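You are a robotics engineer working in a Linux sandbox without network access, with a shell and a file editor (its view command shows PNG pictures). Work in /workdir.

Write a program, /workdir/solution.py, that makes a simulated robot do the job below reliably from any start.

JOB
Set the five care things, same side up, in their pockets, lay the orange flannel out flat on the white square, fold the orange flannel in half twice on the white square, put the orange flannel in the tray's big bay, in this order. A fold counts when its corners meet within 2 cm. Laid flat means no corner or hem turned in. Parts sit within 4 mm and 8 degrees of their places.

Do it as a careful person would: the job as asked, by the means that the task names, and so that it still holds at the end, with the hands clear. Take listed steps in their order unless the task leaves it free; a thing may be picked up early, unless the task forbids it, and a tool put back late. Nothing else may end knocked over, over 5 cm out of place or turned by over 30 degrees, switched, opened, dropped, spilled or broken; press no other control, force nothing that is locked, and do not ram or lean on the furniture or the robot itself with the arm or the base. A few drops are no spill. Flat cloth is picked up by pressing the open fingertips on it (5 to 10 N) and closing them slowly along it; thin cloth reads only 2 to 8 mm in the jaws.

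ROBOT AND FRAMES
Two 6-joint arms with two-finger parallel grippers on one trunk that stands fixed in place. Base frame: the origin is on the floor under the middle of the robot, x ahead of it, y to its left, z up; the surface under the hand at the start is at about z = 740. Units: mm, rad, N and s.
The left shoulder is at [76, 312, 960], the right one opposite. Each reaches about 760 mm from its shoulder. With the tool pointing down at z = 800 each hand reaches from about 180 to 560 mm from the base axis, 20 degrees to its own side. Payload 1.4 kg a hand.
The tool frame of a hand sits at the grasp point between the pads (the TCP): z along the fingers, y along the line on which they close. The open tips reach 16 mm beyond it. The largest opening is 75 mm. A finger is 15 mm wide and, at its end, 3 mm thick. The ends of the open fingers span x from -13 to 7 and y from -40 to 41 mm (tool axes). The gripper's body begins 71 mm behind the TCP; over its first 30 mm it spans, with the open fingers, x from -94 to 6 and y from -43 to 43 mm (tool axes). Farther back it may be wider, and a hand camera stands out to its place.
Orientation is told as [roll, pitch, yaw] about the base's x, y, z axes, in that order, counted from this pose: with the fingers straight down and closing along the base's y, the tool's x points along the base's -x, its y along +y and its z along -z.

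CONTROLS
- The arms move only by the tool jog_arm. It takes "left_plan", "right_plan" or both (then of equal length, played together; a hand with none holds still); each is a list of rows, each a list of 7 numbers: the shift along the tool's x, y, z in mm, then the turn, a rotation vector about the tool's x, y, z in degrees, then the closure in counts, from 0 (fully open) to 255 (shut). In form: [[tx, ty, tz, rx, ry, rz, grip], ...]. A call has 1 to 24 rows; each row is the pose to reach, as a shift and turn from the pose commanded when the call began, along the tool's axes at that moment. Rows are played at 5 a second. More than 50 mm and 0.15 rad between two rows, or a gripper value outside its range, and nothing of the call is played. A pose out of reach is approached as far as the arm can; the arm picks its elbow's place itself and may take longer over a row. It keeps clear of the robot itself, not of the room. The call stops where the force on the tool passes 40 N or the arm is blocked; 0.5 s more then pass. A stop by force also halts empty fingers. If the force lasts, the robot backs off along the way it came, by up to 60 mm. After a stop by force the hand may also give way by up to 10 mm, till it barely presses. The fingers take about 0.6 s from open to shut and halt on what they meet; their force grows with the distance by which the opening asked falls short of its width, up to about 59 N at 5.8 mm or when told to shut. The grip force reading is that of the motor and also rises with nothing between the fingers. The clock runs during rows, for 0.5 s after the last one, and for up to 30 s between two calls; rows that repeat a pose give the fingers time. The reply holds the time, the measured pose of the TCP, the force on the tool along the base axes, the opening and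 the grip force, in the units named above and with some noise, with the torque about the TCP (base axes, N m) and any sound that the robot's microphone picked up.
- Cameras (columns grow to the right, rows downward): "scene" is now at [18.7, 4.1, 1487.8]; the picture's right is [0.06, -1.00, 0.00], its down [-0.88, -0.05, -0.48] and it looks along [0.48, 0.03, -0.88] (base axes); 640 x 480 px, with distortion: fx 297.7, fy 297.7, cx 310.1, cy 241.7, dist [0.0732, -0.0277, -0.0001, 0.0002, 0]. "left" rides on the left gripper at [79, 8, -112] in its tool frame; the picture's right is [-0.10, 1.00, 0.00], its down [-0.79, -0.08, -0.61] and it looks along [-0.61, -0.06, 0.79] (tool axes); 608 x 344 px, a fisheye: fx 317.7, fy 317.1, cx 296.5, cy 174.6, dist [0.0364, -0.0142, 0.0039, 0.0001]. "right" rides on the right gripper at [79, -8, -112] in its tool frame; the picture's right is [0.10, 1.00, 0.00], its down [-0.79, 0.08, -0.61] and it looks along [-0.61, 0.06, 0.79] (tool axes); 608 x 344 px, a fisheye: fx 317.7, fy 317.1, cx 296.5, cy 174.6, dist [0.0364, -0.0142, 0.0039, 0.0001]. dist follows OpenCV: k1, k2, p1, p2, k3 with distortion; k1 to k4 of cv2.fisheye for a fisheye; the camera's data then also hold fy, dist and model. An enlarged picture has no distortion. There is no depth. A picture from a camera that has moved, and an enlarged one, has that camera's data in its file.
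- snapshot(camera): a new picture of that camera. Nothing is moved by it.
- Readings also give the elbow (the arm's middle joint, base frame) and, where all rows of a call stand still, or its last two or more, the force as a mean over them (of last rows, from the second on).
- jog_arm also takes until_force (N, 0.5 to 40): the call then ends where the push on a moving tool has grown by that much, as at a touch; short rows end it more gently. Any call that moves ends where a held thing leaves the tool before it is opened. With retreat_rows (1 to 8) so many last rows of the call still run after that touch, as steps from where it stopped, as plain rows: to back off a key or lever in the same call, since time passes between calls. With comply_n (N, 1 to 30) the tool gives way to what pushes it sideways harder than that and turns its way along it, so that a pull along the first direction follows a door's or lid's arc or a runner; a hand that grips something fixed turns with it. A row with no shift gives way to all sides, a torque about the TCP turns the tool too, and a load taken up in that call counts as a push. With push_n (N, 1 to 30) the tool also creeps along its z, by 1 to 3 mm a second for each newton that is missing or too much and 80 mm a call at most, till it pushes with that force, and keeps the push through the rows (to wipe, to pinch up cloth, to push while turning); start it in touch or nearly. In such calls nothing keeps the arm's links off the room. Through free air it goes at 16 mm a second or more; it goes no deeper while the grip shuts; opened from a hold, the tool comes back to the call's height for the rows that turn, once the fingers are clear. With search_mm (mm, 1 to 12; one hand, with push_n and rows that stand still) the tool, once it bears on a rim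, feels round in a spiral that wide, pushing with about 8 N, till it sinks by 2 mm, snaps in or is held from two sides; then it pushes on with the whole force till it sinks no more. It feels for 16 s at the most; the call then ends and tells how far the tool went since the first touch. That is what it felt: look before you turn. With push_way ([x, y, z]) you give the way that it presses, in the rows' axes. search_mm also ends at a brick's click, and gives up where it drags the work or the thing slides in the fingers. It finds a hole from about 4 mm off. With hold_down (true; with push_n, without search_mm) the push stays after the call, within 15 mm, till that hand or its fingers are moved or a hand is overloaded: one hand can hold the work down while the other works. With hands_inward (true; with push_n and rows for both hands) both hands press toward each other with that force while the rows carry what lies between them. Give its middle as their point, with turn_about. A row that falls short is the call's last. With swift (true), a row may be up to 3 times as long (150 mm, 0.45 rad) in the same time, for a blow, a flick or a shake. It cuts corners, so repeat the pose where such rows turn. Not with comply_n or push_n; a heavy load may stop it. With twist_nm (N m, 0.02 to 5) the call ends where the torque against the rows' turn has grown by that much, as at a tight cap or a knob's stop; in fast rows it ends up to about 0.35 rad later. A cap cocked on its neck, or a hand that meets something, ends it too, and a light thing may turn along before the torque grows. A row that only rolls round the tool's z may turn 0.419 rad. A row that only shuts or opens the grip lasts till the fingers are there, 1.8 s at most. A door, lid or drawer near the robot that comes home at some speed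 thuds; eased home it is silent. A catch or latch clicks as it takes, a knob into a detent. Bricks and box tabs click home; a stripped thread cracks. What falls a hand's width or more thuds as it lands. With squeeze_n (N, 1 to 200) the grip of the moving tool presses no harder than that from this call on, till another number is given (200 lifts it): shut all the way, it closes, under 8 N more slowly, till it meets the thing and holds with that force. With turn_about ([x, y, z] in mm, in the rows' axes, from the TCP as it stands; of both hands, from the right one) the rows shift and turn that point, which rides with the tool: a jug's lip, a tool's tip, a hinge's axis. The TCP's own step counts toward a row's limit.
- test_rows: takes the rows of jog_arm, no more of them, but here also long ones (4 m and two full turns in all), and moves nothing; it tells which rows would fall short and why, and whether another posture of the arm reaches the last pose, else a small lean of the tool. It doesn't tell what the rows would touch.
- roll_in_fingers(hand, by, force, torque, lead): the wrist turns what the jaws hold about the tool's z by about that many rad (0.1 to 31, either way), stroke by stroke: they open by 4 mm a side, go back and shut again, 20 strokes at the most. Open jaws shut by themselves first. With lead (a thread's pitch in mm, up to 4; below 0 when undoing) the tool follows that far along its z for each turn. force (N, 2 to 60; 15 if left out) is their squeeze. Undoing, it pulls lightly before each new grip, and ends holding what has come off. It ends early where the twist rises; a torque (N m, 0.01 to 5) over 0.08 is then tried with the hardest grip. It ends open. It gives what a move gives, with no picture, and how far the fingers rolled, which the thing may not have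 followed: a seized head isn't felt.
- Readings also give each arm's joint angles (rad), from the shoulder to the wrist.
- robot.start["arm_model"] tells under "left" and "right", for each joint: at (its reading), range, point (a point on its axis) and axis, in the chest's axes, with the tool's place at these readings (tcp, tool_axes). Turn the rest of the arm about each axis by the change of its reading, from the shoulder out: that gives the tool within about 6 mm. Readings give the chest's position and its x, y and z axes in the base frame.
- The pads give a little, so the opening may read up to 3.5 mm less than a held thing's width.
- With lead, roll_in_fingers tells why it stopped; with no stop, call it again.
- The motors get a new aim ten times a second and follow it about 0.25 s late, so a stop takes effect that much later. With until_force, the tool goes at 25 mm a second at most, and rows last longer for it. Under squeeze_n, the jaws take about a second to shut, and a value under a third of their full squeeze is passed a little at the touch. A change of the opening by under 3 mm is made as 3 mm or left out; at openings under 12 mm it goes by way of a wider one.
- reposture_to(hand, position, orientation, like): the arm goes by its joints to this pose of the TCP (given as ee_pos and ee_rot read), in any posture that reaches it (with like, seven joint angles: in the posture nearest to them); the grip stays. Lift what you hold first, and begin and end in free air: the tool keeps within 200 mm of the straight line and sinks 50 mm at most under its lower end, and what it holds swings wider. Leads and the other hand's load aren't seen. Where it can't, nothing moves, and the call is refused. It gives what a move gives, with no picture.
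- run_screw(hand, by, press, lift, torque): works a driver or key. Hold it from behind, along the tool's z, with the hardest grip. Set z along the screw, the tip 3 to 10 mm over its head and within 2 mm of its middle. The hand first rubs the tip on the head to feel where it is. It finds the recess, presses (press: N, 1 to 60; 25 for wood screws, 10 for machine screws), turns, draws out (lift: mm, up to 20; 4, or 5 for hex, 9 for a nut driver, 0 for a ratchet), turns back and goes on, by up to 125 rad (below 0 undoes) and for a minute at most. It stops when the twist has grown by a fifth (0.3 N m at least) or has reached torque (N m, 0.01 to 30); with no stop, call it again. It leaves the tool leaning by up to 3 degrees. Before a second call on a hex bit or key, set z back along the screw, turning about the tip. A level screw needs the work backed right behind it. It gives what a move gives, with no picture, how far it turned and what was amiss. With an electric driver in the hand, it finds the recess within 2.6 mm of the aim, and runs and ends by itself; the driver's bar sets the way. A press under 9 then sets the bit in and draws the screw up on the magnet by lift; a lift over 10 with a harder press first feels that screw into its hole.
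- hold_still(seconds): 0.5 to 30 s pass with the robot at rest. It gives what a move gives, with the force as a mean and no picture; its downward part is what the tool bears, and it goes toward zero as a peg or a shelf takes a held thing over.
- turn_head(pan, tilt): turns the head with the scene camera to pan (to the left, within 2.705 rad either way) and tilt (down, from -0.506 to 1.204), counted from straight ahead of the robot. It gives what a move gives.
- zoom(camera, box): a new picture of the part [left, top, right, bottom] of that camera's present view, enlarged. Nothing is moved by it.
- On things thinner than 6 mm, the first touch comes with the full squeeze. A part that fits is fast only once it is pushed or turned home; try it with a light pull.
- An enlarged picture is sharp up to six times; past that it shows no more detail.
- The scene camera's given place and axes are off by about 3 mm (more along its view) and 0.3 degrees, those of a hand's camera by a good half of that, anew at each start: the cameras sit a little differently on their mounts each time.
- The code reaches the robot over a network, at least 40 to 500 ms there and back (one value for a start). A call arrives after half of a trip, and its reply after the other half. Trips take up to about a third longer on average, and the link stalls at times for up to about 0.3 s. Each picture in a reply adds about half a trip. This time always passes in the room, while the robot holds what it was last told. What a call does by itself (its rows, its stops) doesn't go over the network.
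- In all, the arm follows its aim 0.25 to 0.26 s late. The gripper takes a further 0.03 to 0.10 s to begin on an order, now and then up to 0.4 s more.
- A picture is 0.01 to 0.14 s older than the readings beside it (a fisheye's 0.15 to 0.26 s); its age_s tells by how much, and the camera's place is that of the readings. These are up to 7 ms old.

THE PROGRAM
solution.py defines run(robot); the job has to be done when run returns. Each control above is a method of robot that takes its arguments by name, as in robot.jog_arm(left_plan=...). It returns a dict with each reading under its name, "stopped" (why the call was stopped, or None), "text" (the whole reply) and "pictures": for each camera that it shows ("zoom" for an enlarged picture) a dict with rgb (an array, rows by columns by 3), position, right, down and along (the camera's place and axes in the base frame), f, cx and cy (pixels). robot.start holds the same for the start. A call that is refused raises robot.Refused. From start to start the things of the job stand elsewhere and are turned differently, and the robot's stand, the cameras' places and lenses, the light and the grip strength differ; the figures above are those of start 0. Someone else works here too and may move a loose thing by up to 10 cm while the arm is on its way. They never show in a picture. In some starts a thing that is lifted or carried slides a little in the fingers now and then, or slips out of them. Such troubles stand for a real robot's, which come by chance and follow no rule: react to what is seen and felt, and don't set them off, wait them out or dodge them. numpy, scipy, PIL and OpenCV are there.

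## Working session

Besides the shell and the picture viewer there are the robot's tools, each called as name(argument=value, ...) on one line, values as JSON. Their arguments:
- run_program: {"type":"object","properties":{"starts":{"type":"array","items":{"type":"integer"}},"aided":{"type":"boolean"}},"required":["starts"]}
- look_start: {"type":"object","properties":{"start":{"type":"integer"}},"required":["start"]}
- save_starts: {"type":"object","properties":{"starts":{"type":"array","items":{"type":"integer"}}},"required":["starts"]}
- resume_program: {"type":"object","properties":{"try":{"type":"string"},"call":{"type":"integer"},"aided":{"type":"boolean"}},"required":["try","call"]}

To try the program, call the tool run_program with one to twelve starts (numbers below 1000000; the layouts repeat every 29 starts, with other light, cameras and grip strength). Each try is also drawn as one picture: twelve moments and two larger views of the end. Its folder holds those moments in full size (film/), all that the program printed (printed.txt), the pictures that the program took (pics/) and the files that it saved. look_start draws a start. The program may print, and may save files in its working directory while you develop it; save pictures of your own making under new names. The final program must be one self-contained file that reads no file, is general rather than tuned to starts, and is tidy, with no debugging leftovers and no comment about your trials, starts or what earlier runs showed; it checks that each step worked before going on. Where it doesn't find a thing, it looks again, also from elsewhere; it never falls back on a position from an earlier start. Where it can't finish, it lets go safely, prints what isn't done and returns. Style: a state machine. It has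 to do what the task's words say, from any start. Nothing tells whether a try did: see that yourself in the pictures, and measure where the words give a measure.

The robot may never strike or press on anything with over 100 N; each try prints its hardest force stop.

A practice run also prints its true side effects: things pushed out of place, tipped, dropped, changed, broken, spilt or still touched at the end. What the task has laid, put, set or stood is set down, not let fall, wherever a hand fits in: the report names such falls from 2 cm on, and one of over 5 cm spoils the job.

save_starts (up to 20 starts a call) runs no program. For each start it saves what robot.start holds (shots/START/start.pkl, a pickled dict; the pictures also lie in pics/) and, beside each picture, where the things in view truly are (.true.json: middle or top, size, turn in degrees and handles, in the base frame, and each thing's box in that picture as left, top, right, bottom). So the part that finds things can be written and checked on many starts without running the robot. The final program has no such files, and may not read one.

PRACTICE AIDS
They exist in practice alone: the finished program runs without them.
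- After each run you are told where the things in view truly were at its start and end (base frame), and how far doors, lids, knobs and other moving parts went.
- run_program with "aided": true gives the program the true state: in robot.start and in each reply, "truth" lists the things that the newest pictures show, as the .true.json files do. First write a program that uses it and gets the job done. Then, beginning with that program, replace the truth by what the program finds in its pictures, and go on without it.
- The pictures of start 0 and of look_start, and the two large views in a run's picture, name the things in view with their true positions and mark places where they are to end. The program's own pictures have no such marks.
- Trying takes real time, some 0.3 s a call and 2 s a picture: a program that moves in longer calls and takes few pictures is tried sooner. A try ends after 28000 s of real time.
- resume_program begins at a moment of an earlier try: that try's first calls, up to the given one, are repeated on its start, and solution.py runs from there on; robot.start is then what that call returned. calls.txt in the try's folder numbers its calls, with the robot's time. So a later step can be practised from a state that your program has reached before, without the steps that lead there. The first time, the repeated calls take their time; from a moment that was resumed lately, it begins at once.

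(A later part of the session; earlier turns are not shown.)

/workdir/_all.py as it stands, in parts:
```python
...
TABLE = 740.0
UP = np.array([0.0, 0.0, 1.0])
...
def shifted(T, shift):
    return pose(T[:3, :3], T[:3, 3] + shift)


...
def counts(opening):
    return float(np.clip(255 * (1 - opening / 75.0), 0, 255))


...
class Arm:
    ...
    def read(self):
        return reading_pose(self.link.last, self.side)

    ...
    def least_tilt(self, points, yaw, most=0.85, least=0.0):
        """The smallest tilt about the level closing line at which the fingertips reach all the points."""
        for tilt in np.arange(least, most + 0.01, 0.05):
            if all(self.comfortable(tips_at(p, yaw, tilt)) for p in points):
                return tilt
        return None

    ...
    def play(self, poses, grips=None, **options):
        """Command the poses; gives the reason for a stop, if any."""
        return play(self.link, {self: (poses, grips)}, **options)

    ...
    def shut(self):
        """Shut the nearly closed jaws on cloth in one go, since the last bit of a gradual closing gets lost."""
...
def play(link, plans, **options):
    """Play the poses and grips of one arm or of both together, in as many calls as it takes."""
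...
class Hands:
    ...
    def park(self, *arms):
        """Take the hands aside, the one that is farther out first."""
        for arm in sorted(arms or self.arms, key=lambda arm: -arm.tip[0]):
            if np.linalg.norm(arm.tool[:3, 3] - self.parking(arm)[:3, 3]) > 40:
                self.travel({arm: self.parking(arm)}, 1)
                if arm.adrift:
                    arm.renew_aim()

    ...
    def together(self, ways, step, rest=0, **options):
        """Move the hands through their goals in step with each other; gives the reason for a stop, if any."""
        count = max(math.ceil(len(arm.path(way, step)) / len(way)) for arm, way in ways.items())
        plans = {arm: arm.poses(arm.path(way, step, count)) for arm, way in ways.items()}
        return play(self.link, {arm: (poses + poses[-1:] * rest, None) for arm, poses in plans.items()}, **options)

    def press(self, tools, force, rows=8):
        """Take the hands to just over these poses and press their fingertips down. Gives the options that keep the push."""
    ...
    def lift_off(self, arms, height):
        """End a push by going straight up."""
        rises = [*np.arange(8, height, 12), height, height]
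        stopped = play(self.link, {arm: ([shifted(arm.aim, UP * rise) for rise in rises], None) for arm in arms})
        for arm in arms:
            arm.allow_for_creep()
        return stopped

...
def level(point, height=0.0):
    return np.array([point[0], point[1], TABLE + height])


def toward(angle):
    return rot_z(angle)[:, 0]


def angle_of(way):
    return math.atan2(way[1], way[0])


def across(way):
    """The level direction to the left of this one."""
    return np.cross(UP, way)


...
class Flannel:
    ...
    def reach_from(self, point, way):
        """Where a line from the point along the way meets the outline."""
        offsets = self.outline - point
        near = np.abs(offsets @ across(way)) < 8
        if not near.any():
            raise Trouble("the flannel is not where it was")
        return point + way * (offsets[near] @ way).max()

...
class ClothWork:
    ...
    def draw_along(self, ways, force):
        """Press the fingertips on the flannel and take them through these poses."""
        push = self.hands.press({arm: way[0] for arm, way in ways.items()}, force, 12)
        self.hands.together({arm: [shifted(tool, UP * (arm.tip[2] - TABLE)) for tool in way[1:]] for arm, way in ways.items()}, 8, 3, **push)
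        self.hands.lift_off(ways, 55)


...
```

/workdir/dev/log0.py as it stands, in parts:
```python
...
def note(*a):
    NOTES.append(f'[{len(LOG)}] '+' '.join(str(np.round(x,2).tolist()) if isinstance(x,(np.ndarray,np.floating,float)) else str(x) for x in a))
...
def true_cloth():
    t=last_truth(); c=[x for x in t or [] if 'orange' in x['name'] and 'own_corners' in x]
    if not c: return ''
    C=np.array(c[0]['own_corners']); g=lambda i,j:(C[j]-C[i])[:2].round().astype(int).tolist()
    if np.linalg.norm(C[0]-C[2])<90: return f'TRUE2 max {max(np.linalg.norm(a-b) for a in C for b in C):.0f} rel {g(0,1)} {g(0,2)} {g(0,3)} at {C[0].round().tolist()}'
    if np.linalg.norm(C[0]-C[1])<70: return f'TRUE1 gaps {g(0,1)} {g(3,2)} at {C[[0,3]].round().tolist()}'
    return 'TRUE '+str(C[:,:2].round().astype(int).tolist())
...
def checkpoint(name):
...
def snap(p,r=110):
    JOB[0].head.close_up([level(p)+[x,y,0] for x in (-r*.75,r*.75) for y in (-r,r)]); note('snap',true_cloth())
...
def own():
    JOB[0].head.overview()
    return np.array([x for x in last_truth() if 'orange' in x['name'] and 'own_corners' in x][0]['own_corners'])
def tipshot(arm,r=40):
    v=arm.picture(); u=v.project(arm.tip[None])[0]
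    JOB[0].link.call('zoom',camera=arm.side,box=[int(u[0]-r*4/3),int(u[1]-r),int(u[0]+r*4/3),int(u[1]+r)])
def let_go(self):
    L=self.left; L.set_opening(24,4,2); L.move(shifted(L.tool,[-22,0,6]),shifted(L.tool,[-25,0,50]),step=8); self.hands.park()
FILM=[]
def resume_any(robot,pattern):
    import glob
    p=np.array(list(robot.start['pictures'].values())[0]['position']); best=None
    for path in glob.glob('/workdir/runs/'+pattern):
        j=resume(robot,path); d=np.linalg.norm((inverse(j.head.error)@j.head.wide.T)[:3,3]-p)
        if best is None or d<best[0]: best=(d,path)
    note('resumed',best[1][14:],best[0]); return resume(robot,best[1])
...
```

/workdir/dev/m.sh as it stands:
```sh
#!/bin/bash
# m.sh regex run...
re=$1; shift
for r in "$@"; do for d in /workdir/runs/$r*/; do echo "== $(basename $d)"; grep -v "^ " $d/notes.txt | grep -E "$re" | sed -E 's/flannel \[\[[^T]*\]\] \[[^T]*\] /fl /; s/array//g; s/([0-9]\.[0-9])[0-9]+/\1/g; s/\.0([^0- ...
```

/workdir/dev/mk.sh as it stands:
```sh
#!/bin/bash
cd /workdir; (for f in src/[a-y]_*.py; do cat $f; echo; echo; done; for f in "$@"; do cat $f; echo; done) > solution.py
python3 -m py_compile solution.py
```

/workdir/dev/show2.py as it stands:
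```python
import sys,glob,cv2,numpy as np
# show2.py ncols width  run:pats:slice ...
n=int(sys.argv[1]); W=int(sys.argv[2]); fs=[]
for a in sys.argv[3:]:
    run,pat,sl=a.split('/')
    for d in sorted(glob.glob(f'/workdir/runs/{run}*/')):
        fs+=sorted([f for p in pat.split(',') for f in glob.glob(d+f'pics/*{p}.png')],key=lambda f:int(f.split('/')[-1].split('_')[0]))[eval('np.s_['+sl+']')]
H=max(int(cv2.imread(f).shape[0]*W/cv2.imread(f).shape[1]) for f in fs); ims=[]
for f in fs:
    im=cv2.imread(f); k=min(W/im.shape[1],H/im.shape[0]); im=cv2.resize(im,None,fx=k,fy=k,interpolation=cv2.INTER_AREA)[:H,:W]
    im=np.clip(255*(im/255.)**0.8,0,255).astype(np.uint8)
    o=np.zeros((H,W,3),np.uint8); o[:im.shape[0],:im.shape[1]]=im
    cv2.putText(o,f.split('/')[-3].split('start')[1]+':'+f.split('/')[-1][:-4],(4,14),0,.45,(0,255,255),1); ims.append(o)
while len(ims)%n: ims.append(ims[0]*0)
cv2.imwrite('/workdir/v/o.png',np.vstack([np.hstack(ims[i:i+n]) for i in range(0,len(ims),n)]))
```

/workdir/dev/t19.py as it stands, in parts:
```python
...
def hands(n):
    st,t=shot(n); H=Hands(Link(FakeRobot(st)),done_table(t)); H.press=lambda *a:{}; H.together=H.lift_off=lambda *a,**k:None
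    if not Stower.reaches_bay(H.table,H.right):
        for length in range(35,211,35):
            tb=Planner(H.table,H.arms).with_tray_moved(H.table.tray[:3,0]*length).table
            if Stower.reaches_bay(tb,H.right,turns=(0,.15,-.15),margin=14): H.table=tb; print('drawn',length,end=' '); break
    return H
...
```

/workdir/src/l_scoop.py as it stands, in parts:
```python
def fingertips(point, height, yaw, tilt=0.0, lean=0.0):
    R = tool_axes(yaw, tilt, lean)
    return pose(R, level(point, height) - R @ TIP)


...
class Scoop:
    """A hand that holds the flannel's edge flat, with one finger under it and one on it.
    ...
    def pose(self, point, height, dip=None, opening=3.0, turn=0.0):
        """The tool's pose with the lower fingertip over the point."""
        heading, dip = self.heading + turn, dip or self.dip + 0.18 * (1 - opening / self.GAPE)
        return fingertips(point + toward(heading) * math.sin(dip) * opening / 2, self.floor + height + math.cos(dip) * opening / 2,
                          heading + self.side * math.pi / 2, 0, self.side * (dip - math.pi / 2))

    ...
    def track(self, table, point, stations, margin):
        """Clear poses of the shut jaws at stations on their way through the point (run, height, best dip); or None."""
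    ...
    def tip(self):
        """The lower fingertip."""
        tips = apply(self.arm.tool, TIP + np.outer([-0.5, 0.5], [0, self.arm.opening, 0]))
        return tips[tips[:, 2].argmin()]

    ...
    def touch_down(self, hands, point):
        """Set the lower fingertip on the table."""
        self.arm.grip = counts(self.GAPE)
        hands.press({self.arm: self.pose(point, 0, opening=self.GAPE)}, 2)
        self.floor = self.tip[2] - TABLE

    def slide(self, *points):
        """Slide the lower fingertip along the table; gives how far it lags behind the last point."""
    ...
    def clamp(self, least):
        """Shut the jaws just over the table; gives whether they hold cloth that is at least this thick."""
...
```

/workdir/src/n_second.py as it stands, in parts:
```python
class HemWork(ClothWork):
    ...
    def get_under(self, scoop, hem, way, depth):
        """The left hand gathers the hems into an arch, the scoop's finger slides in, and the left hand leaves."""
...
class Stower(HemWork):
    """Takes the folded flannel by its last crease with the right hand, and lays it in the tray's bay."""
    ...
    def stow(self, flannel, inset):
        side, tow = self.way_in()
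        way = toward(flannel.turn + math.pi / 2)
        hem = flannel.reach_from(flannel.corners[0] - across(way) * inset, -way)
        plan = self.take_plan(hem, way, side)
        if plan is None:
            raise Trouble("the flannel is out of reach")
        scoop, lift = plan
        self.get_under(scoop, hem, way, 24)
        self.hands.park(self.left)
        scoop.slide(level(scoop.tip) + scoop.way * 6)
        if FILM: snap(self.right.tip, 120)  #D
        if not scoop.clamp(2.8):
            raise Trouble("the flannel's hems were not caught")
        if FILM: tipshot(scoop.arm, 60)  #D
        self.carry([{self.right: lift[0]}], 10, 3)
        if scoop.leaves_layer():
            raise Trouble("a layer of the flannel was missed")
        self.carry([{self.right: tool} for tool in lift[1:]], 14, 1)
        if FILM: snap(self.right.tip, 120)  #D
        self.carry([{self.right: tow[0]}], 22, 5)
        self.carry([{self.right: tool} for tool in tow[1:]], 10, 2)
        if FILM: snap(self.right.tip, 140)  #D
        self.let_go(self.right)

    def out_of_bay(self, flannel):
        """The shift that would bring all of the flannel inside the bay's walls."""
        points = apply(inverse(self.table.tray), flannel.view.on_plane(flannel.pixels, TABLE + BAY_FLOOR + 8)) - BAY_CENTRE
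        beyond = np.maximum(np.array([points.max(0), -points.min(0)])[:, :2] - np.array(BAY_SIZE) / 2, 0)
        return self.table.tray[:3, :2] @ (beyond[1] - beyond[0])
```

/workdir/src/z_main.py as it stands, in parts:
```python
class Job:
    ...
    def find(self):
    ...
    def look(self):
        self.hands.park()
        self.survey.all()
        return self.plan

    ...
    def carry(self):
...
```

View /workdir/v/o.png

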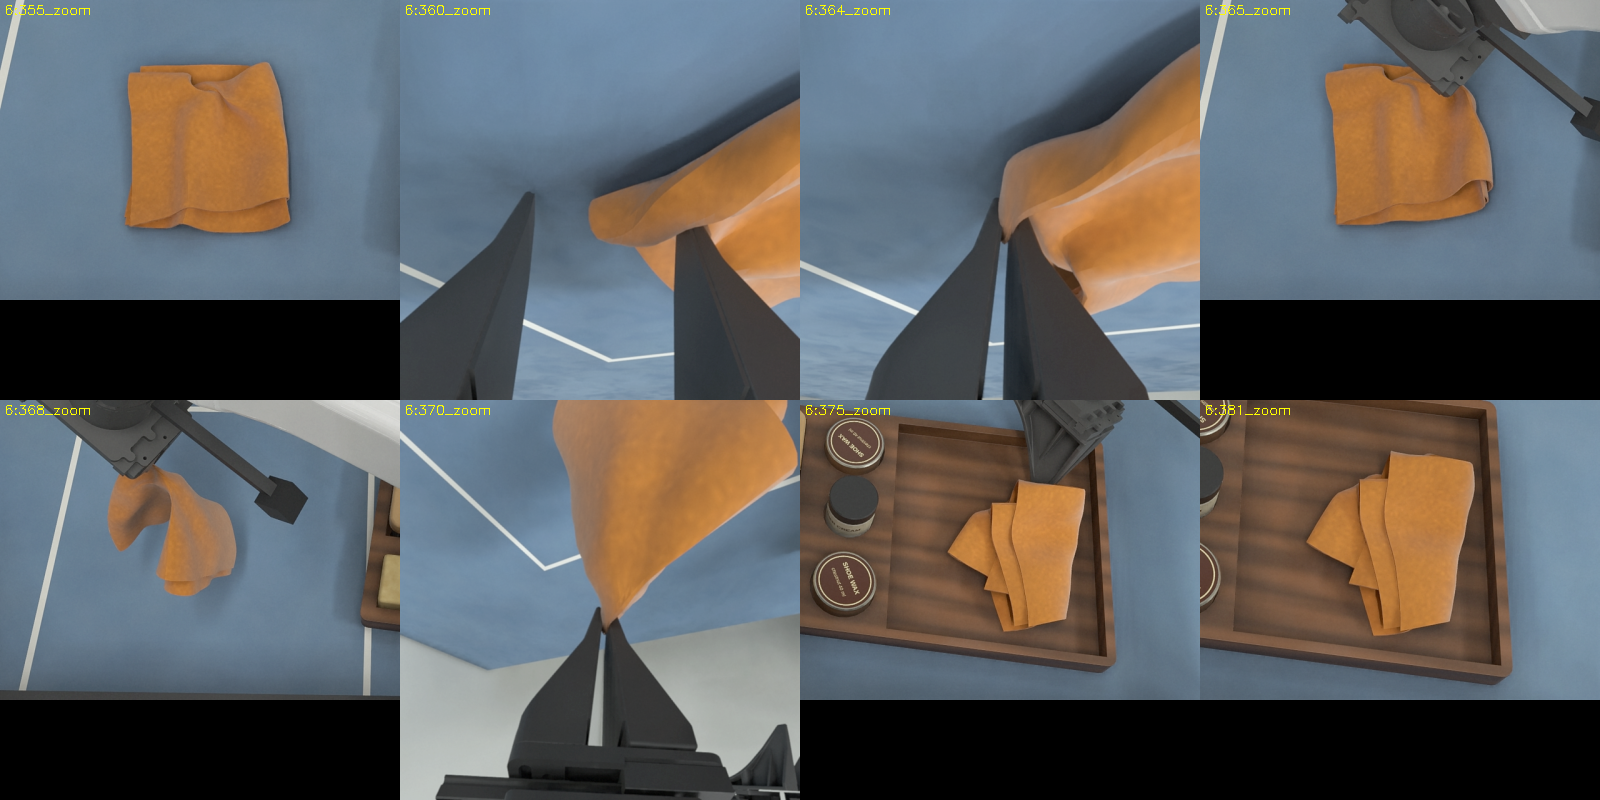

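```bash
cd /workdir && cat > dev/c2.py <<'EOF'
def cycle(f,off,centre,yaw2,base=0):
    R=f.right; H=f.hands; fl=f.look(); c=fl.corners
    tail=toward(fl.turn+math.pi); yaw=angle_of(tail)-math.pi/2
    edge=fl.reach_from(fl.middle-toward(yaw)*off,-tail)
    inner=edge+tail*24; gape=42
    tilt=R.least_tilt([edge,level(inner+tail*55,150)],yaw); note(tilt,yaw)
    R.grip=counts(gape)
    H.press({R:fingertips(inner-tail*gape/2,0,yaw,tilt,0.03)},7); floor=R.tip[2]-TABLE
    gaps=np.linspace(gape,8,12)[1:]
    st=R.play([shifted(R.aim,tail*(gape-g)/2) for g in gaps]+[shifted(R.aim,tail*(gape-8)/2)]*2,[counts(g) for g in gaps]+[counts(8)]*2,squeeze_n=200)
    note(st,R.opening,R.tip-inner,R.force); R.shut(); tipshot(R,90)
    H.lift_off([R],20)
    f.carry([{R:fingertips(inner+tail*run,h,yaw,tilt,lean)} for run,h,lean in ((10,45,0.2),(40,90,0.2),(55,125,0.1),(55,165,0))],12,3); snap(fl.middle,150)
    t=across(toward(yaw2)); tilt=R.least_tilt([centre-t*45,level(centre+t*70,165)],yaw2)
    T=[{R:fingertips(centre+t*run,h+floor+base,yaw2,tilt,lean)} for run,h,lean in ((74,165,0),(74,112,0.1),(62,95,0.2),(30,68,0.3),(-5,38,0.45),(-30,16,0.55),(-42,4,0.55))]
    f.carry(T[:1],20,5); f.carry(T[1:],10,2)
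    R.play([R.aim]*6,[counts(g) for g in (8,15,22,30,30,30)])
    H.together({R:[shifted(R.tool,UP*52-t*20)]},10); H.park()
@guarded
def run(robot):
    j=resume_any(robot,'126_*/ck_f2.pkl'); f=Stower(j.hands,j.head); FILM.append(1); j.folder=None
    cycle(f,0,level([330,140]),math.pi/2); cycle(f,14,level([330,140]),math.pi/2); cycle(f,0,level([330,140]),math.pi/2); f.look()
EOF
dev/mk.sh dev/log0.py src/z_main.py dev/c2.py
```

```text
(no output)
```

resume_program(try="126_start6", call=293, aided=true)

```text
start 6: the program ran to its end; ended at 645 s after 13 calls; force stops 0; side effects: flannel is still touched; picture: runs/135_start6/film.png
truly, at the start (base frame, mm): wooden care tray middle [347.0, -151.0, 751.0], turned 83.0 degrees; small wax tin middle [298.0, 447.0, 753.0], turned -70.0 degrees; crepe eraser middle [304.0, -412.0, 754.0], turned 3.0 degrees; small wax tin middle [663.0, -275.0, 753.0], turned 16.0 degrees; cream jar middle [620.0, 274.0, 764.0], turned -89.0 degrees; welt brush middle [548.0, 495.0, 758.0], turned -154.0 degrees; orange flannel middle [491.0, 185.0, 749.0], its own corners [[398.0, 99.0, 741.0], [533.0, 30.0, 743.0], [588.0, 272.0, 741.0], [446.0, 336.0, 741.0]], 57% lying open; white square top [347.0, 180.0, 740.0], turned -90.0 degrees; tray's big bay top [339.0, -217.0, 745.0], turned 83.0 degrees
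truly, at the end (base frame, mm): wooden care tray middle [347.0, -151.0, 751.0], turned 83.0 degrees; small wax tin middle [286.0, -78.0, 762.0], turned -161.0 degrees; crepe eraser middle [294.0, -11.0, 763.0], turned 83.0 degrees; welt brush middle [399.0, -24.0, 767.0], turned -97.0 degrees; orange flannel middle [245.0, 121.0, 871.0], its own corners [[237.0, 49.0, 832.0], [231.0, 45.0, 838.0], [208.0, 55.0, 842.0], [195.0, 110.0, 841.0]], 13% lying open; white square top [347.0, 180.0, 740.0], turned -90.0 degrees
EXC
```

```bash
cd /workdir && dev/m.sh '.' 135; python3 dev/show2.py 3 400 135/zoom/2:
```

```text
== 135_start6
[0] resumed 126_start6/ck_f2.pkl 0.0
[2] fl 126 TRUE2 max 12 rel [3,-8] [2,-11] [1,-9] at [259,135,741]
[2] 0.5 -4.5
[5] pressed (([-1.6,3.9 ,5.6]),([-1.4,-2.5,5.4]))
[6] stopped in row 12 (right hand): the held thing left the tool; the commanded pose is now the measured one 7.1 [10.2,14.6,9.9] [0.2,-1.5,3.9]
[7] shut right 2.7 56.7
[12] snap TRUE2 max 70 rel [-4,-7] [-22,-9] [-58,24] at [300,115,797]
[13] Traceback (most recent call last):
<run_path>.Trouble: the right hand does not reach [342. 139. 798.]
```

View /workdir/v/o.png

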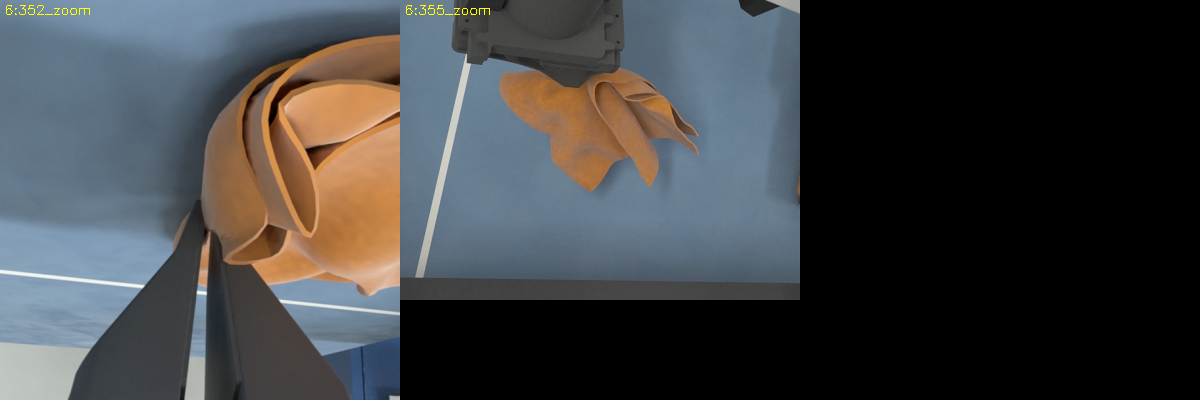

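```bash
cd /workdir && cat > dev/c2.py <<'EOF'
def spin(f,fl,place,turn,force=10):
    L=f.left; L.grip=0; yaw=fl.turn+math.pi/4
    tools=[fingertips(fl.middle+(place-fl.middle)*s,0,yaw+turn*s) for s in np.linspace(0,1,7)]
    f.draw_along({L:tools},force)
def cycle(f,off,depth,dips,centre):
    R=f.right; H=f.hands; fl=f.look()
    way=toward(fl.turn+math.pi/2)
    edge=fl.reach_from(fl.middle+across(way)*off,-way)
    scoop=Scoop.find(f.table,R,edge,way,-1)
    f.GAPS,f.BACK=(58,46,38),30.0
    f.get_under(scoop,edge,way,16); H.park(f.left)
    scoop.slide(edge+way*depth); own(); note('in',true_cloth())
    scoop.clamp(2.8); tipshot(R,90)
    L=126-depth; p=level(scoop.tip)
    f.carry([{R:scoop.pose(p+way*run,h,dip)} for (run,h),dip in zip(((8,35),(30,75),(50,L+20),(50,L+55)),(0.6,0.7,dips,dips))],12,3); snap(fl.middle,150)
    scoop.heading=math.pi/2; scoop.way=toward(scoop.heading); e=depth-63
    T=[{R:scoop.pose(centre+scoop.way*(e+run),h,dip)} for run,h,dip in ((L+8,L+55,dips),(L+6,L+8,dips),(L-12,L-14,min(dips,0.9)),(L*0.55,L*0.55,0.8),(L*0.3,L*0.3,0.8),(10,13,0.8),(0,5,0.8))]
    f.carry(T[:1],20,5); f.carry(T[1:],10,2)
    f.let_go(R); H.park()
@guarded
def run(robot):
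    j=resume_any(robot,'126_*/ck_f2.pkl'); f=Stower(j.hands,j.head); j.folder=None
    fl=f.look(); spin(f,fl,level([345,215]),-math.pi/2-fl.turn); f.hands.park(); checkpoint('spun')
    c=level([345,215])
    cycle(f,0,36,1.0,c); cycle(f,0,36,0.7,c); cycle(f,10,36,1.2,c); f.look()
EOF
dev/mk.sh dev/log0.py src/z_main.py dev/c2.py
```

```text
(no output)
```

resume_program(try="126_start6", call=293, aided=true)

```text
start 6: the program ran to its end; ended at 688 s after 29 calls; force stops 0; side effects: none; picture: runs/136_start6/film.png
truly, at the start (base frame, mm): wooden care tray middle [347.0, -151.0, 751.0], turned 83.0 degrees; small wax tin middle [298.0, 447.0, 753.0], turned -70.0 degrees; crepe eraser middle [304.0, -412.0, 754.0], turned 3.0 degrees; small wax tin middle [663.0, -275.0, 753.0], turned 16.0 degrees; cream jar middle [620.0, 274.0, 764.0], turned -89.0 degrees; welt brush middle [548.0, 495.0, 758.0], turned -154.0 degrees; orange flannel middle [491.0, 185.0, 749.0], its own corners [[398.0, 99.0, 741.0], [533.0, 30.0, 743.0], [588.0, 272.0, 741.0], [446.0, 336.0, 741.0]], 57% lying open; white square top [347.0, 180.0, 740.0], turned -90.0 degrees; tray's big bay top [339.0, -217.0, 745.0], turned 83.0 degrees
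truly, at the end (base frame, mm): wooden care tray middle [347.0, -151.0, 751.0], turned 83.0 degrees; small wax tin middle [286.0, -78.0, 762.0], turned -161.0 degrees; crepe eraser middle [294.0, -11.0, 763.0], turned 83.0 degrees; small wax tin middle [423.0, -93.0, 762.0], turned 43.0 degrees; cream jar middle [355.0, -87.0, 773.0], turned -138.0 degrees; welt brush middle [399.0, -24.0, 767.0], turned -97.0 degrees; orange flannel middle [335.0, 224.0, 746.0], its own corners [[277.0, 278.0, 741.0], [271.0, 276.0, 743.0], [270.0, 272.0, 745.0], [269.0, 270.0, 749.0]], 26% lying open; white square top [347.0, 180.0, 740.0], turned -90.0 degrees; tray's big bay top [339.0, -217.0, 745.0], turned 83.0 degrees
EXC
```

```bash
cd /workdir && dev/m.sh 'TRUE|open|slid|shut|rror|Trouble|checkp' 136; python3 dev/show2.py 3 400 136/zoom/2:
```

```text
== 136_start6
[2] fl 126 TRUE2 max 12 rel [3,-8] [2,-11] [1,-9] at [259,135,741]
[10] checkpoint spun 10
[12] fl 119 TRUE2 max 13 rel [-6,-2] [-7,-7] [-7,-8] at [277,280,741]
[25] opening -5 1 [4.5,1,-0.5,-0.5,-0.5,0,0.5,1,1,1,1,1,0.5,1,1,1,1,1,1.5] 25.6
[27] opening -6 1 [4,0.5,-0.5,-0.5,-0.5,0,0.5,1,1,1,1,1,1,1,1,1,1,1.5,1.5] 25.2
<run_path>.Trouble: the flannel's hems did not rise
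```

View /workdir/v/o.png

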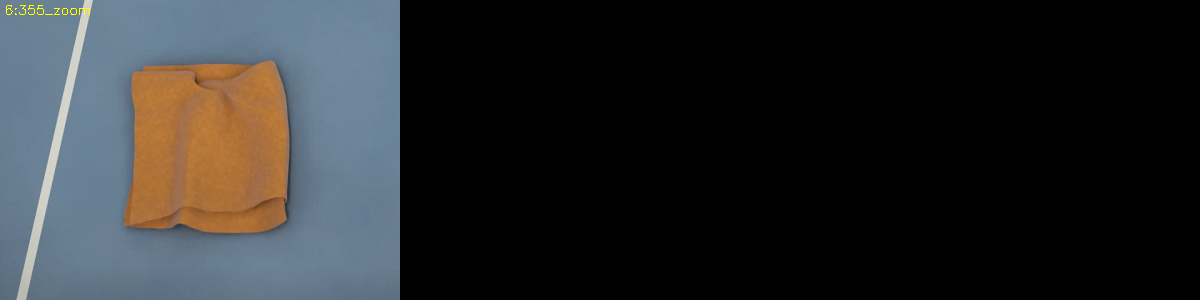

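```bash
cd /workdir && ls runs/136_start6/pics | tail -8 | tr '\n' ' '; python3 dev/show2.py 2 608 136/right/-2:
```

```text
355_zoom.json 355_zoom.png 358_left.json 358_left.png 368_right.json 368_right.png 371_right.json 371_right.png 
```

View /workdir/v/o.png

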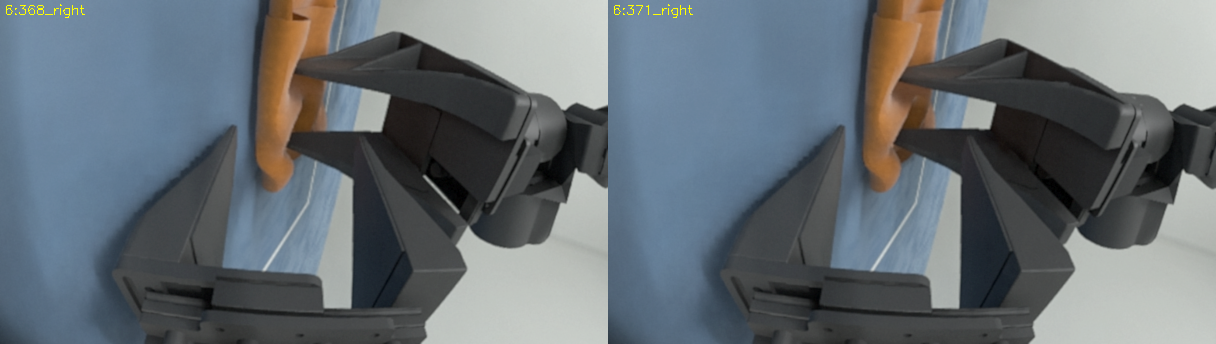

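```bash
cd /workdir && python3 - <<'EOF'
s=open('dev/c2.py').read()
s=s.replace('''    f.GAPS,f.BACK=(58,46,38),30.0
    f.get_under(scoop,edge,way,16); H.park(f.left)
    scoop.slide(edge+way*depth); own()''','''    f.left.grip=counts(60); H.press({f.left:fingertips(edge+way*26,0,angle_of(-way),0.65)},8)
    scoop.touch_down(H,edge-scoop.way*18); scoop.slide(edge+way*26); tipshot(R,90)
    H.lift_off([f.left],45); H.park(f.left)
    scoop.slide(edge+way*(depth+4),edge+way*(depth-4)); own()''')
open('dev/c2.py','w').write(s)
EOF
dev/mk.sh dev/log0.py src/z_main.py dev/c2.py
```

```text
(no output)
```

resume_program(try="126_start6", call=293, aided=true)

```text
start 6: the program ran to its end; ended at 686 s after 30 calls; force stops 0; side effects: flannel is still touched; picture: runs/137_start6/film.png
truly, at the start (base frame, mm): wooden care tray middle [347.0, -151.0, 751.0], turned 83.0 degrees; small wax tin middle [298.0, 447.0, 753.0], turned -70.0 degrees; crepe eraser middle [304.0, -412.0, 754.0], turned 3.0 degrees; small wax tin middle [663.0, -275.0, 753.0], turned 16.0 degrees; cream jar middle [620.0, 274.0, 764.0], turned -89.0 degrees; welt brush middle [548.0, 495.0, 758.0], turned -154.0 degrees; orange flannel middle [491.0, 185.0, 749.0], its own corners [[398.0, 99.0, 741.0], [533.0, 30.0, 743.0], [588.0, 272.0, 741.0], [446.0, 336.0, 741.0]], 57% lying open; white square top [347.0, 180.0, 740.0], turned -90.0 degrees; tray's big bay top [339.0, -217.0, 745.0], turned 83.0 degrees
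truly, at the end (base frame, mm): wooden care tray middle [347.0, -151.0, 751.0], turned 83.0 degrees; small wax tin middle [286.0, -78.0, 762.0], turned -161.0 degrees; crepe eraser middle [294.0, -11.0, 763.0], turned 83.0 degrees; small wax tin middle [423.0, -93.0, 762.0], turned 43.0 degrees; cream jar middle [355.0, -87.0, 773.0], turned -138.0 degrees; welt brush middle [399.0, -24.0, 767.0], turned -97.0 degrees; orange flannel middle [331.0, 248.0, 747.0], its own corners [[269.0, 297.0, 741.0], [265.0, 296.0, 743.0], [265.0, 295.0, 745.0], [264.0, 293.0, 748.0]], 25% lying open; white square top [347.0, 180.0, 740.0], turned -90.0 degrees
EXC
```

```bash
cd /workdir && dev/m.sh 'TRUE|open|slid|shut|rror|Trouble|checkp' 137; python3 dev/show2.py 4 400 137/zoom/2:
```

```text
== 137_start6
[2] fl 126 TRUE2 max 12 rel [3,-8] [2,-11] [1,-9] at [259,135,741]
[10] checkpoint spun 10
[12] fl 118 TRUE2 max 14 rel [-6,-2] [-7,-7] [-7,-9] at [276,280,741]
[19] slid 6 -7.5 -3.2 [1.5,-17.2,6.4]
[25] slid 6 4.2 -4.3 [1.8,2.4,1.4]
[26] in TRUE2 max 12 rel [-5,0] [-6,-2] [-6,-4] at [270,290,741]
[28] shut right 3.1 55.6
<run_path>.Trouble: the right hand does not reach [343. 249. 870.]
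```

View /workdir/v/o.png

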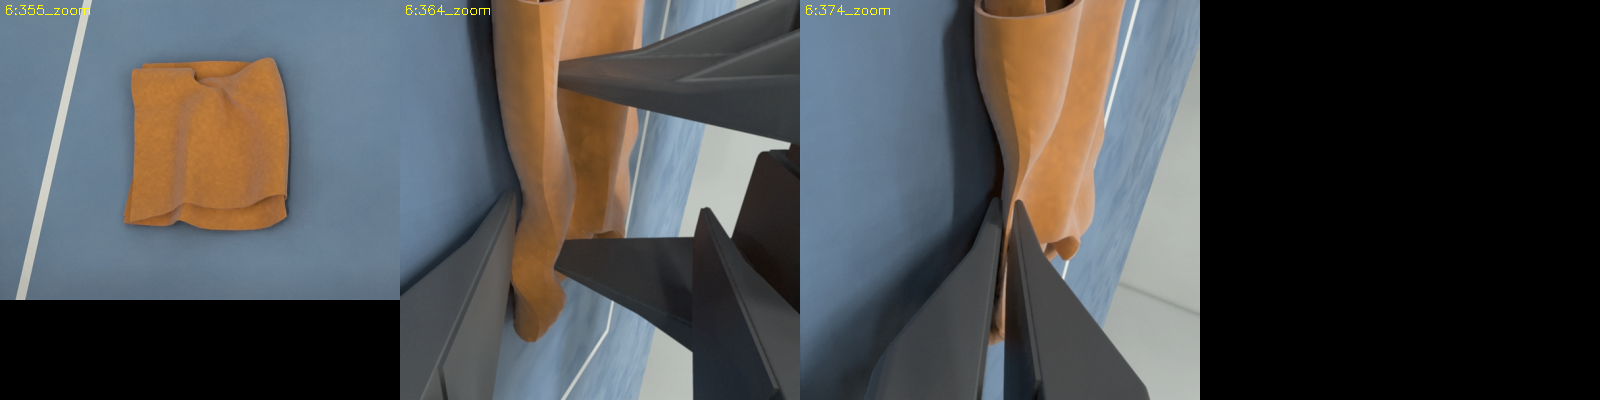

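```bash
cd /workdir && python3 - <<'EOF'
s=open('dev/c2.py').read()
a=s.index("    f.left.grip=counts(60)"); b=s.index("    f.let_go(R)")
s=s[:a]+'''    f.left.grip=counts(pin[1]); H.press({f.left:fingertips(edge+way*pin[0],0,angle_of(-way),0.65)},8)
    scoop.touch_down(H,edge-scoop.way*18); scoop.slide(edge+way*depth); tipshot(R,90)
    H.lift_off([f.left],45); H.park(f.left)
    own(); note('in',true_cloth())
    scoop.clamp(2.8); tipshot(R,90)
    L=130-depth; p=level(scoop.tip)
    f.carry([{R:t} for t in scoop.track(f.table,p,((8,35,0.6),(30,75,0.7),(50,L+20,dips),(30,L+55,dips)),5)],12,3); snap(fl.middle,150)
    scoop.heading=math.pi/2; scoop.way=toward(scoop.heading); e=depth-63
    T=[{R:t} for t in scoop.track(f.table,centre+scoop.way*e,((L+8,L+55,dips),(L+6,L+8,dips),(L-12,L-14,min(dips,0.9)),(L*0.55,L*0.55,0.8),(L*0.3,L*0.3,0.8),(10,13,0.8),(0,5,0.8)),5)]
    f.carry(T[:1],20,5); f.carry(T[1:],10,2)
'''+s[b:]
s=s.replace("def cycle(f,off,depth,dips,centre)","def cycle(f,off,depth,dips,centre,pin)")
s=s.replace("cycle(f,0,36,1.0,c); cycle(f,0,36,0.7,c); cycle(f,10,36,1.2,c)","cycle(f,0,32,1.0,c,(60,5)); cycle(f,0,32,0.7,c,(55,50)); cycle(f,10,32,1.0,c,(70,5))").replace("level([345,215])","level([345,190])")
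open('dev/c2.py','w').write(s)
EOF
dev/mk.sh dev/log0.py src/z_main.py dev/c2.py
```

```text
(no output)
```

resume_program(try="126_start6", call=293, aided=true)

```text
start 6: the program ran to its end; ended at 837 s after 96 calls; force stops 0; side effects: none; picture: runs/138_start6/film.png
truly, at the start (base frame, mm): wooden care tray middle [347.0, -151.0, 751.0], turned 83.0 degrees; small wax tin middle [298.0, 447.0, 753.0], turned -70.0 degrees; crepe eraser middle [304.0, -412.0, 754.0], turned 3.0 degrees; small wax tin middle [663.0, -275.0, 753.0], turned 16.0 degrees; cream jar middle [620.0, 274.0, 764.0], turned -89.0 degrees; welt brush middle [548.0, 495.0, 758.0], turned -154.0 degrees; orange flannel middle [491.0, 185.0, 749.0], its own corners [[398.0, 99.0, 741.0], [533.0, 30.0, 743.0], [588.0, 272.0, 741.0], [446.0, 336.0, 741.0]], 57% lying open; white square top [347.0, 180.0, 740.0], turned -90.0 degrees; tray's big bay top [339.0, -217.0, 745.0], turned 83.0 degrees
truly, at the end (base frame, mm): wooden care tray middle [347.0, -151.0, 751.0], turned 83.0 degrees; small wax tin middle [286.0, -78.0, 762.0], turned -161.0 degrees; crepe eraser middle [294.0, -11.0, 763.0], turned 83.0 degrees; small wax tin middle [423.0, -93.0, 762.0], turned 43.0 degrees; cream jar middle [355.0, -87.0, 773.0], turned -138.0 degrees; welt brush middle [399.0, -24.0, 767.0], turned -97.0 degrees; orange flannel middle [350.0, 193.0, 745.0], its own corners [[284.0, 245.0, 741.0], [300.0, 251.0, 742.0], [287.0, 259.0, 744.0], [278.0, 239.0, 746.0]], 30% lying open; white square top [347.0, 180.0, 740.0], turned -90.0 degrees; tray's big bay top [339.0, -217.0, 745.0], turned 83.0 degrees
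```

```bash
cd /workdir && dev/m.sh 'TRUE|open|slid|shut|rror|Trouble|checkp' 138; python3 dev/show2.py 4 400 138/zoom/2:
```

```text
== 138_start6
[2] fl 126 TRUE2 max 12 rel [3,-8] [2,-11] [1,-9] at [259,135,741]
[10] checkpoint spun 10
[12] fl 121 TRUE2 max 14 rel [-7,-2] [-8,-6] [-9,-8] at [281,259,741]
[19] slid 5.6 -7.9 -1.4 [1.3,-15.9,7]
[25] in TRUE2 max 13 rel [-6,-2] [-9,-4] [-10,-6] at [278,270,741]
[27] shut right 3.4 44.3
[31] snap TRUE2 max 36 rel [-9,15] [-15,21] [-16,24] at [295,200,769]
[40] fl 121 TRUE2 max 39 rel [-1,25] [-8,37] [-17,19] at [293,250,741]
[47] slid 6.5 -1.9 -1.4 [-0.5,-14.2,8]
[53] in TRUE2 max 40 rel [3,25] [-6,37] [-14,17] at [293,251,743]
[55] shut right 3.1 50.8
[59] snap TRUE2 max 41 rel [-11,13] [-16,20] [-28,20] at [306,222,796]
[68] fl 122 TRUE2 max 37 rel [-3,21] [-17,31] [-24,11] at [294,228,741]
[75] slid 5.8 -3.4 -0.4 [-1.2,-10.9,6.5]
[81] in TRUE2 max 24 rel [2,3] [-12,12] [-18,-11] at [287,245,741]
[83] shut right 3.4 46.4
[87] snap TRUE2 max 31 rel [16,14] [0,17] [-9,15] at [273,199,813]
[96] fl 129 TRUE2 max 25 rel [16,6] [3,14] [-6,-6] at [284,245,741]
```

View /workdir/v/o.png

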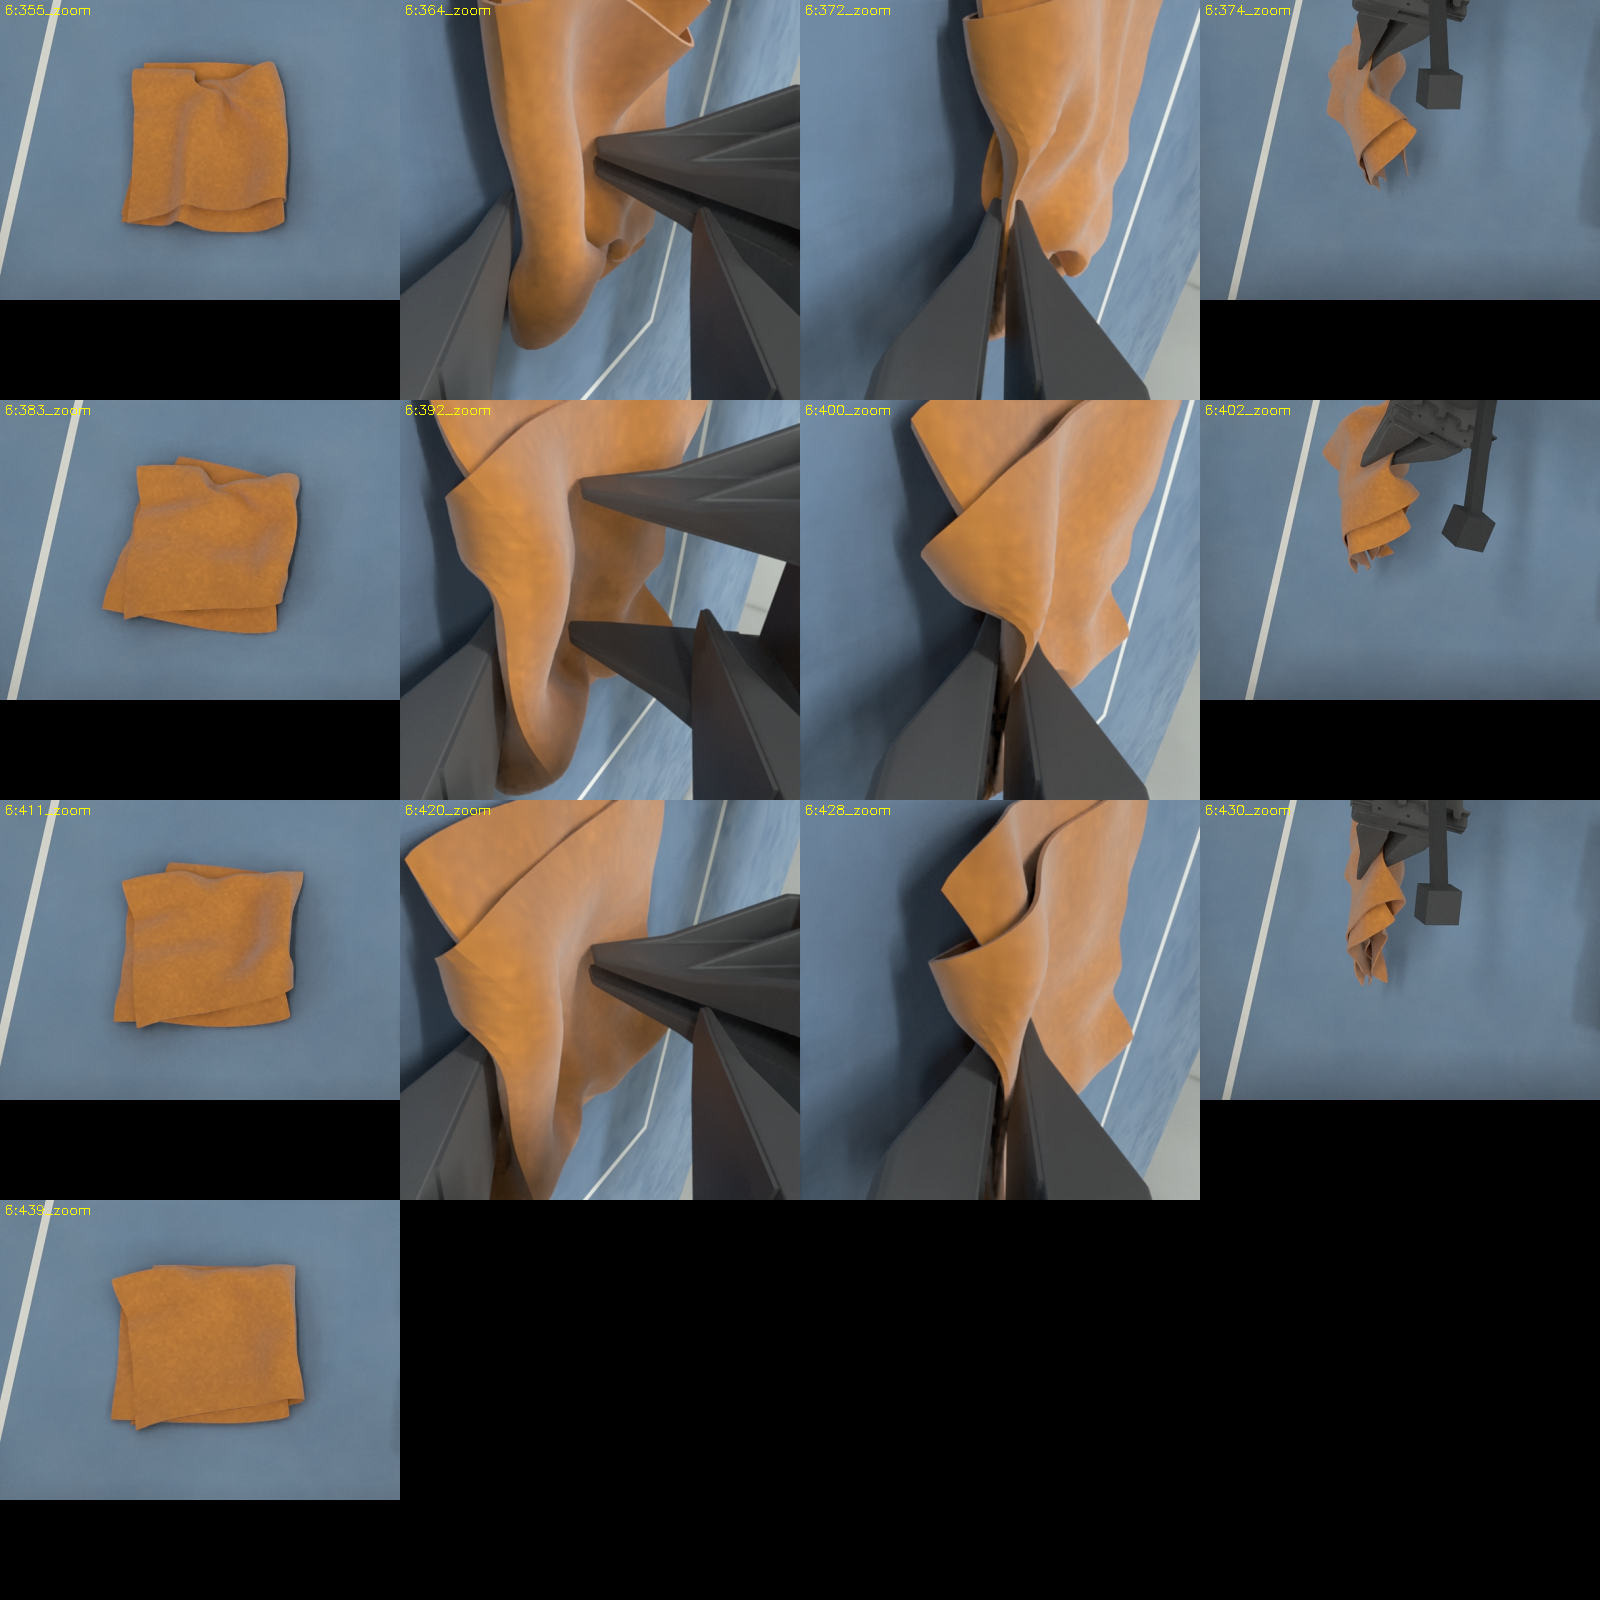

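```bash
cd /workdir && python3 - <<'EOF'
s=open('src/n_second.py').read()
s=s.replace("scoop.slide(level(scoop.tip) + scoop.way * 6)","scoop.slide(level(scoop.tip) + scoop.way * 6 + across(way) * ((flannel.corners[0] - scoop.tip) @ across(way) - 30))")
open('src/n_second.py','w').write(s)
EOF
cat > dev/c2.py <<'EOF'
@guarded
def run(robot):
    j=resume_any(robot,'126_*/ck_f2.pkl'); f=Stower(j.hands,j.head); FILM.append(1); j.folder=None
    Scoop.leaves_layer=(lambda g: lambda s: g(s) and False)(Scoop.leaves_layer)
    Stower.TOW=((76, 200, 1.0), (76, 150, 1.0), (72, 125, 1.0), (48, 98, 0.9), (18, 68, 0.8), (-12, 40, 0.7), (-32, 20, 0.7), (-42, 11, 0.7))
    f.stow(f.look(),50); j.hands.park(); note(f.out_of_bay(f.look())); checkpoint('in')
EOF
dev/mk.sh dev/log0.py src/z_main.py dev/c2.py
```

```text
(no output)
```

resume_program(try="126_start6", call=293, aided=true)

```text
start 6: the program ran to its end; ended at 709 s after 51 calls; force stops 0; side effects: none; picture: runs/139_start6/film.png
truly, at the start (base frame, mm): wooden care tray middle [347.0, -151.0, 751.0], turned 83.0 degrees; small wax tin middle [298.0, 447.0, 753.0], turned -70.0 degrees; crepe eraser middle [304.0, -412.0, 754.0], turned 3.0 degrees; small wax tin middle [663.0, -275.0, 753.0], turned 16.0 degrees; cream jar middle [620.0, 274.0, 764.0], turned -89.0 degrees; welt brush middle [548.0, 495.0, 758.0], turned -154.0 degrees; orange flannel middle [491.0, 185.0, 749.0], its own corners [[398.0, 99.0, 741.0], [533.0, 30.0, 743.0], [588.0, 272.0, 741.0], [446.0, 336.0, 741.0]], 57% lying open; white square top [347.0, 180.0, 740.0], turned -90.0 degrees; tray's big bay top [339.0, -217.0, 745.0], turned 83.0 degrees
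truly, at the end (base frame, mm): wooden care tray middle [347.0, -151.0, 751.0], turned 83.0 degrees; small wax tin middle [286.0, -78.0, 762.0], turned -161.0 degrees; crepe eraser middle [294.0, -11.0, 763.0], turned 83.0 degrees; small wax tin middle [423.0, -93.0, 762.0], turned 43.0 degrees; cream jar middle [355.0, -87.0, 773.0], turned -138.0 degrees; welt brush middle [399.0, -24.0, 767.0], turned -97.0 degrees; orange flannel middle [354.0, -238.0, 758.0], its own corners [[326.0, -291.0, 746.0], [297.0, -175.0, 746.0], [292.0, -171.0, 749.0], [292.0, -172.0, 753.0]], 26% lying open; white square top [347.0, 180.0, 740.0], turned -90.0 degrees; tray's big bay top [339.0, -217.0, 745.0], turned 83.0 degrees
```

```bash
cd /workdir && dev/m.sh 'TRUE|open|slid|shut|rror|Trouble|checkp|beneath' 139; python3 dev/show2.py 4 400 139/zoom/2:
```

```text
== 139_start6
[2] fl 126 TRUE2 max 12 rel [3,-8] [2,-11] [1,-9] at [259,135,741]
[15] opening -1 9.3 [-1,-1,-0.5,0,1.5,4.5,5.5,6.5,8,9.5,12.5,16,7.5,6,5.5,6,6.5,7,8] 17.6
[18] slid 5.3 -1.2 1.7 [-0.6,-3.6,4.1]
[21] slid 5.3 -9.9 0.7 [1.1,-18.1,7.2]
[28] slid 5.3 0.1 -5.8 [4.1,-1.9,2.3]
[31] snap TRUE2 max 14 rel [3,-8] [0,-11] [-2,-11] at [257,144,741]
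[33] shut right 3.1 49.7
[37] beneath 1 3.1
[41] snap TRUE [[344,97],[287,169],[274,170],[269,172]]
[46] snap TRUE [[326,-291],[302,-180],[305,-171],[313,-168]]
[51] fl 132 TRUE [[326,-291],[297,-175],[292,-171],[292,-172]]
[51] checkpoint in 51
```

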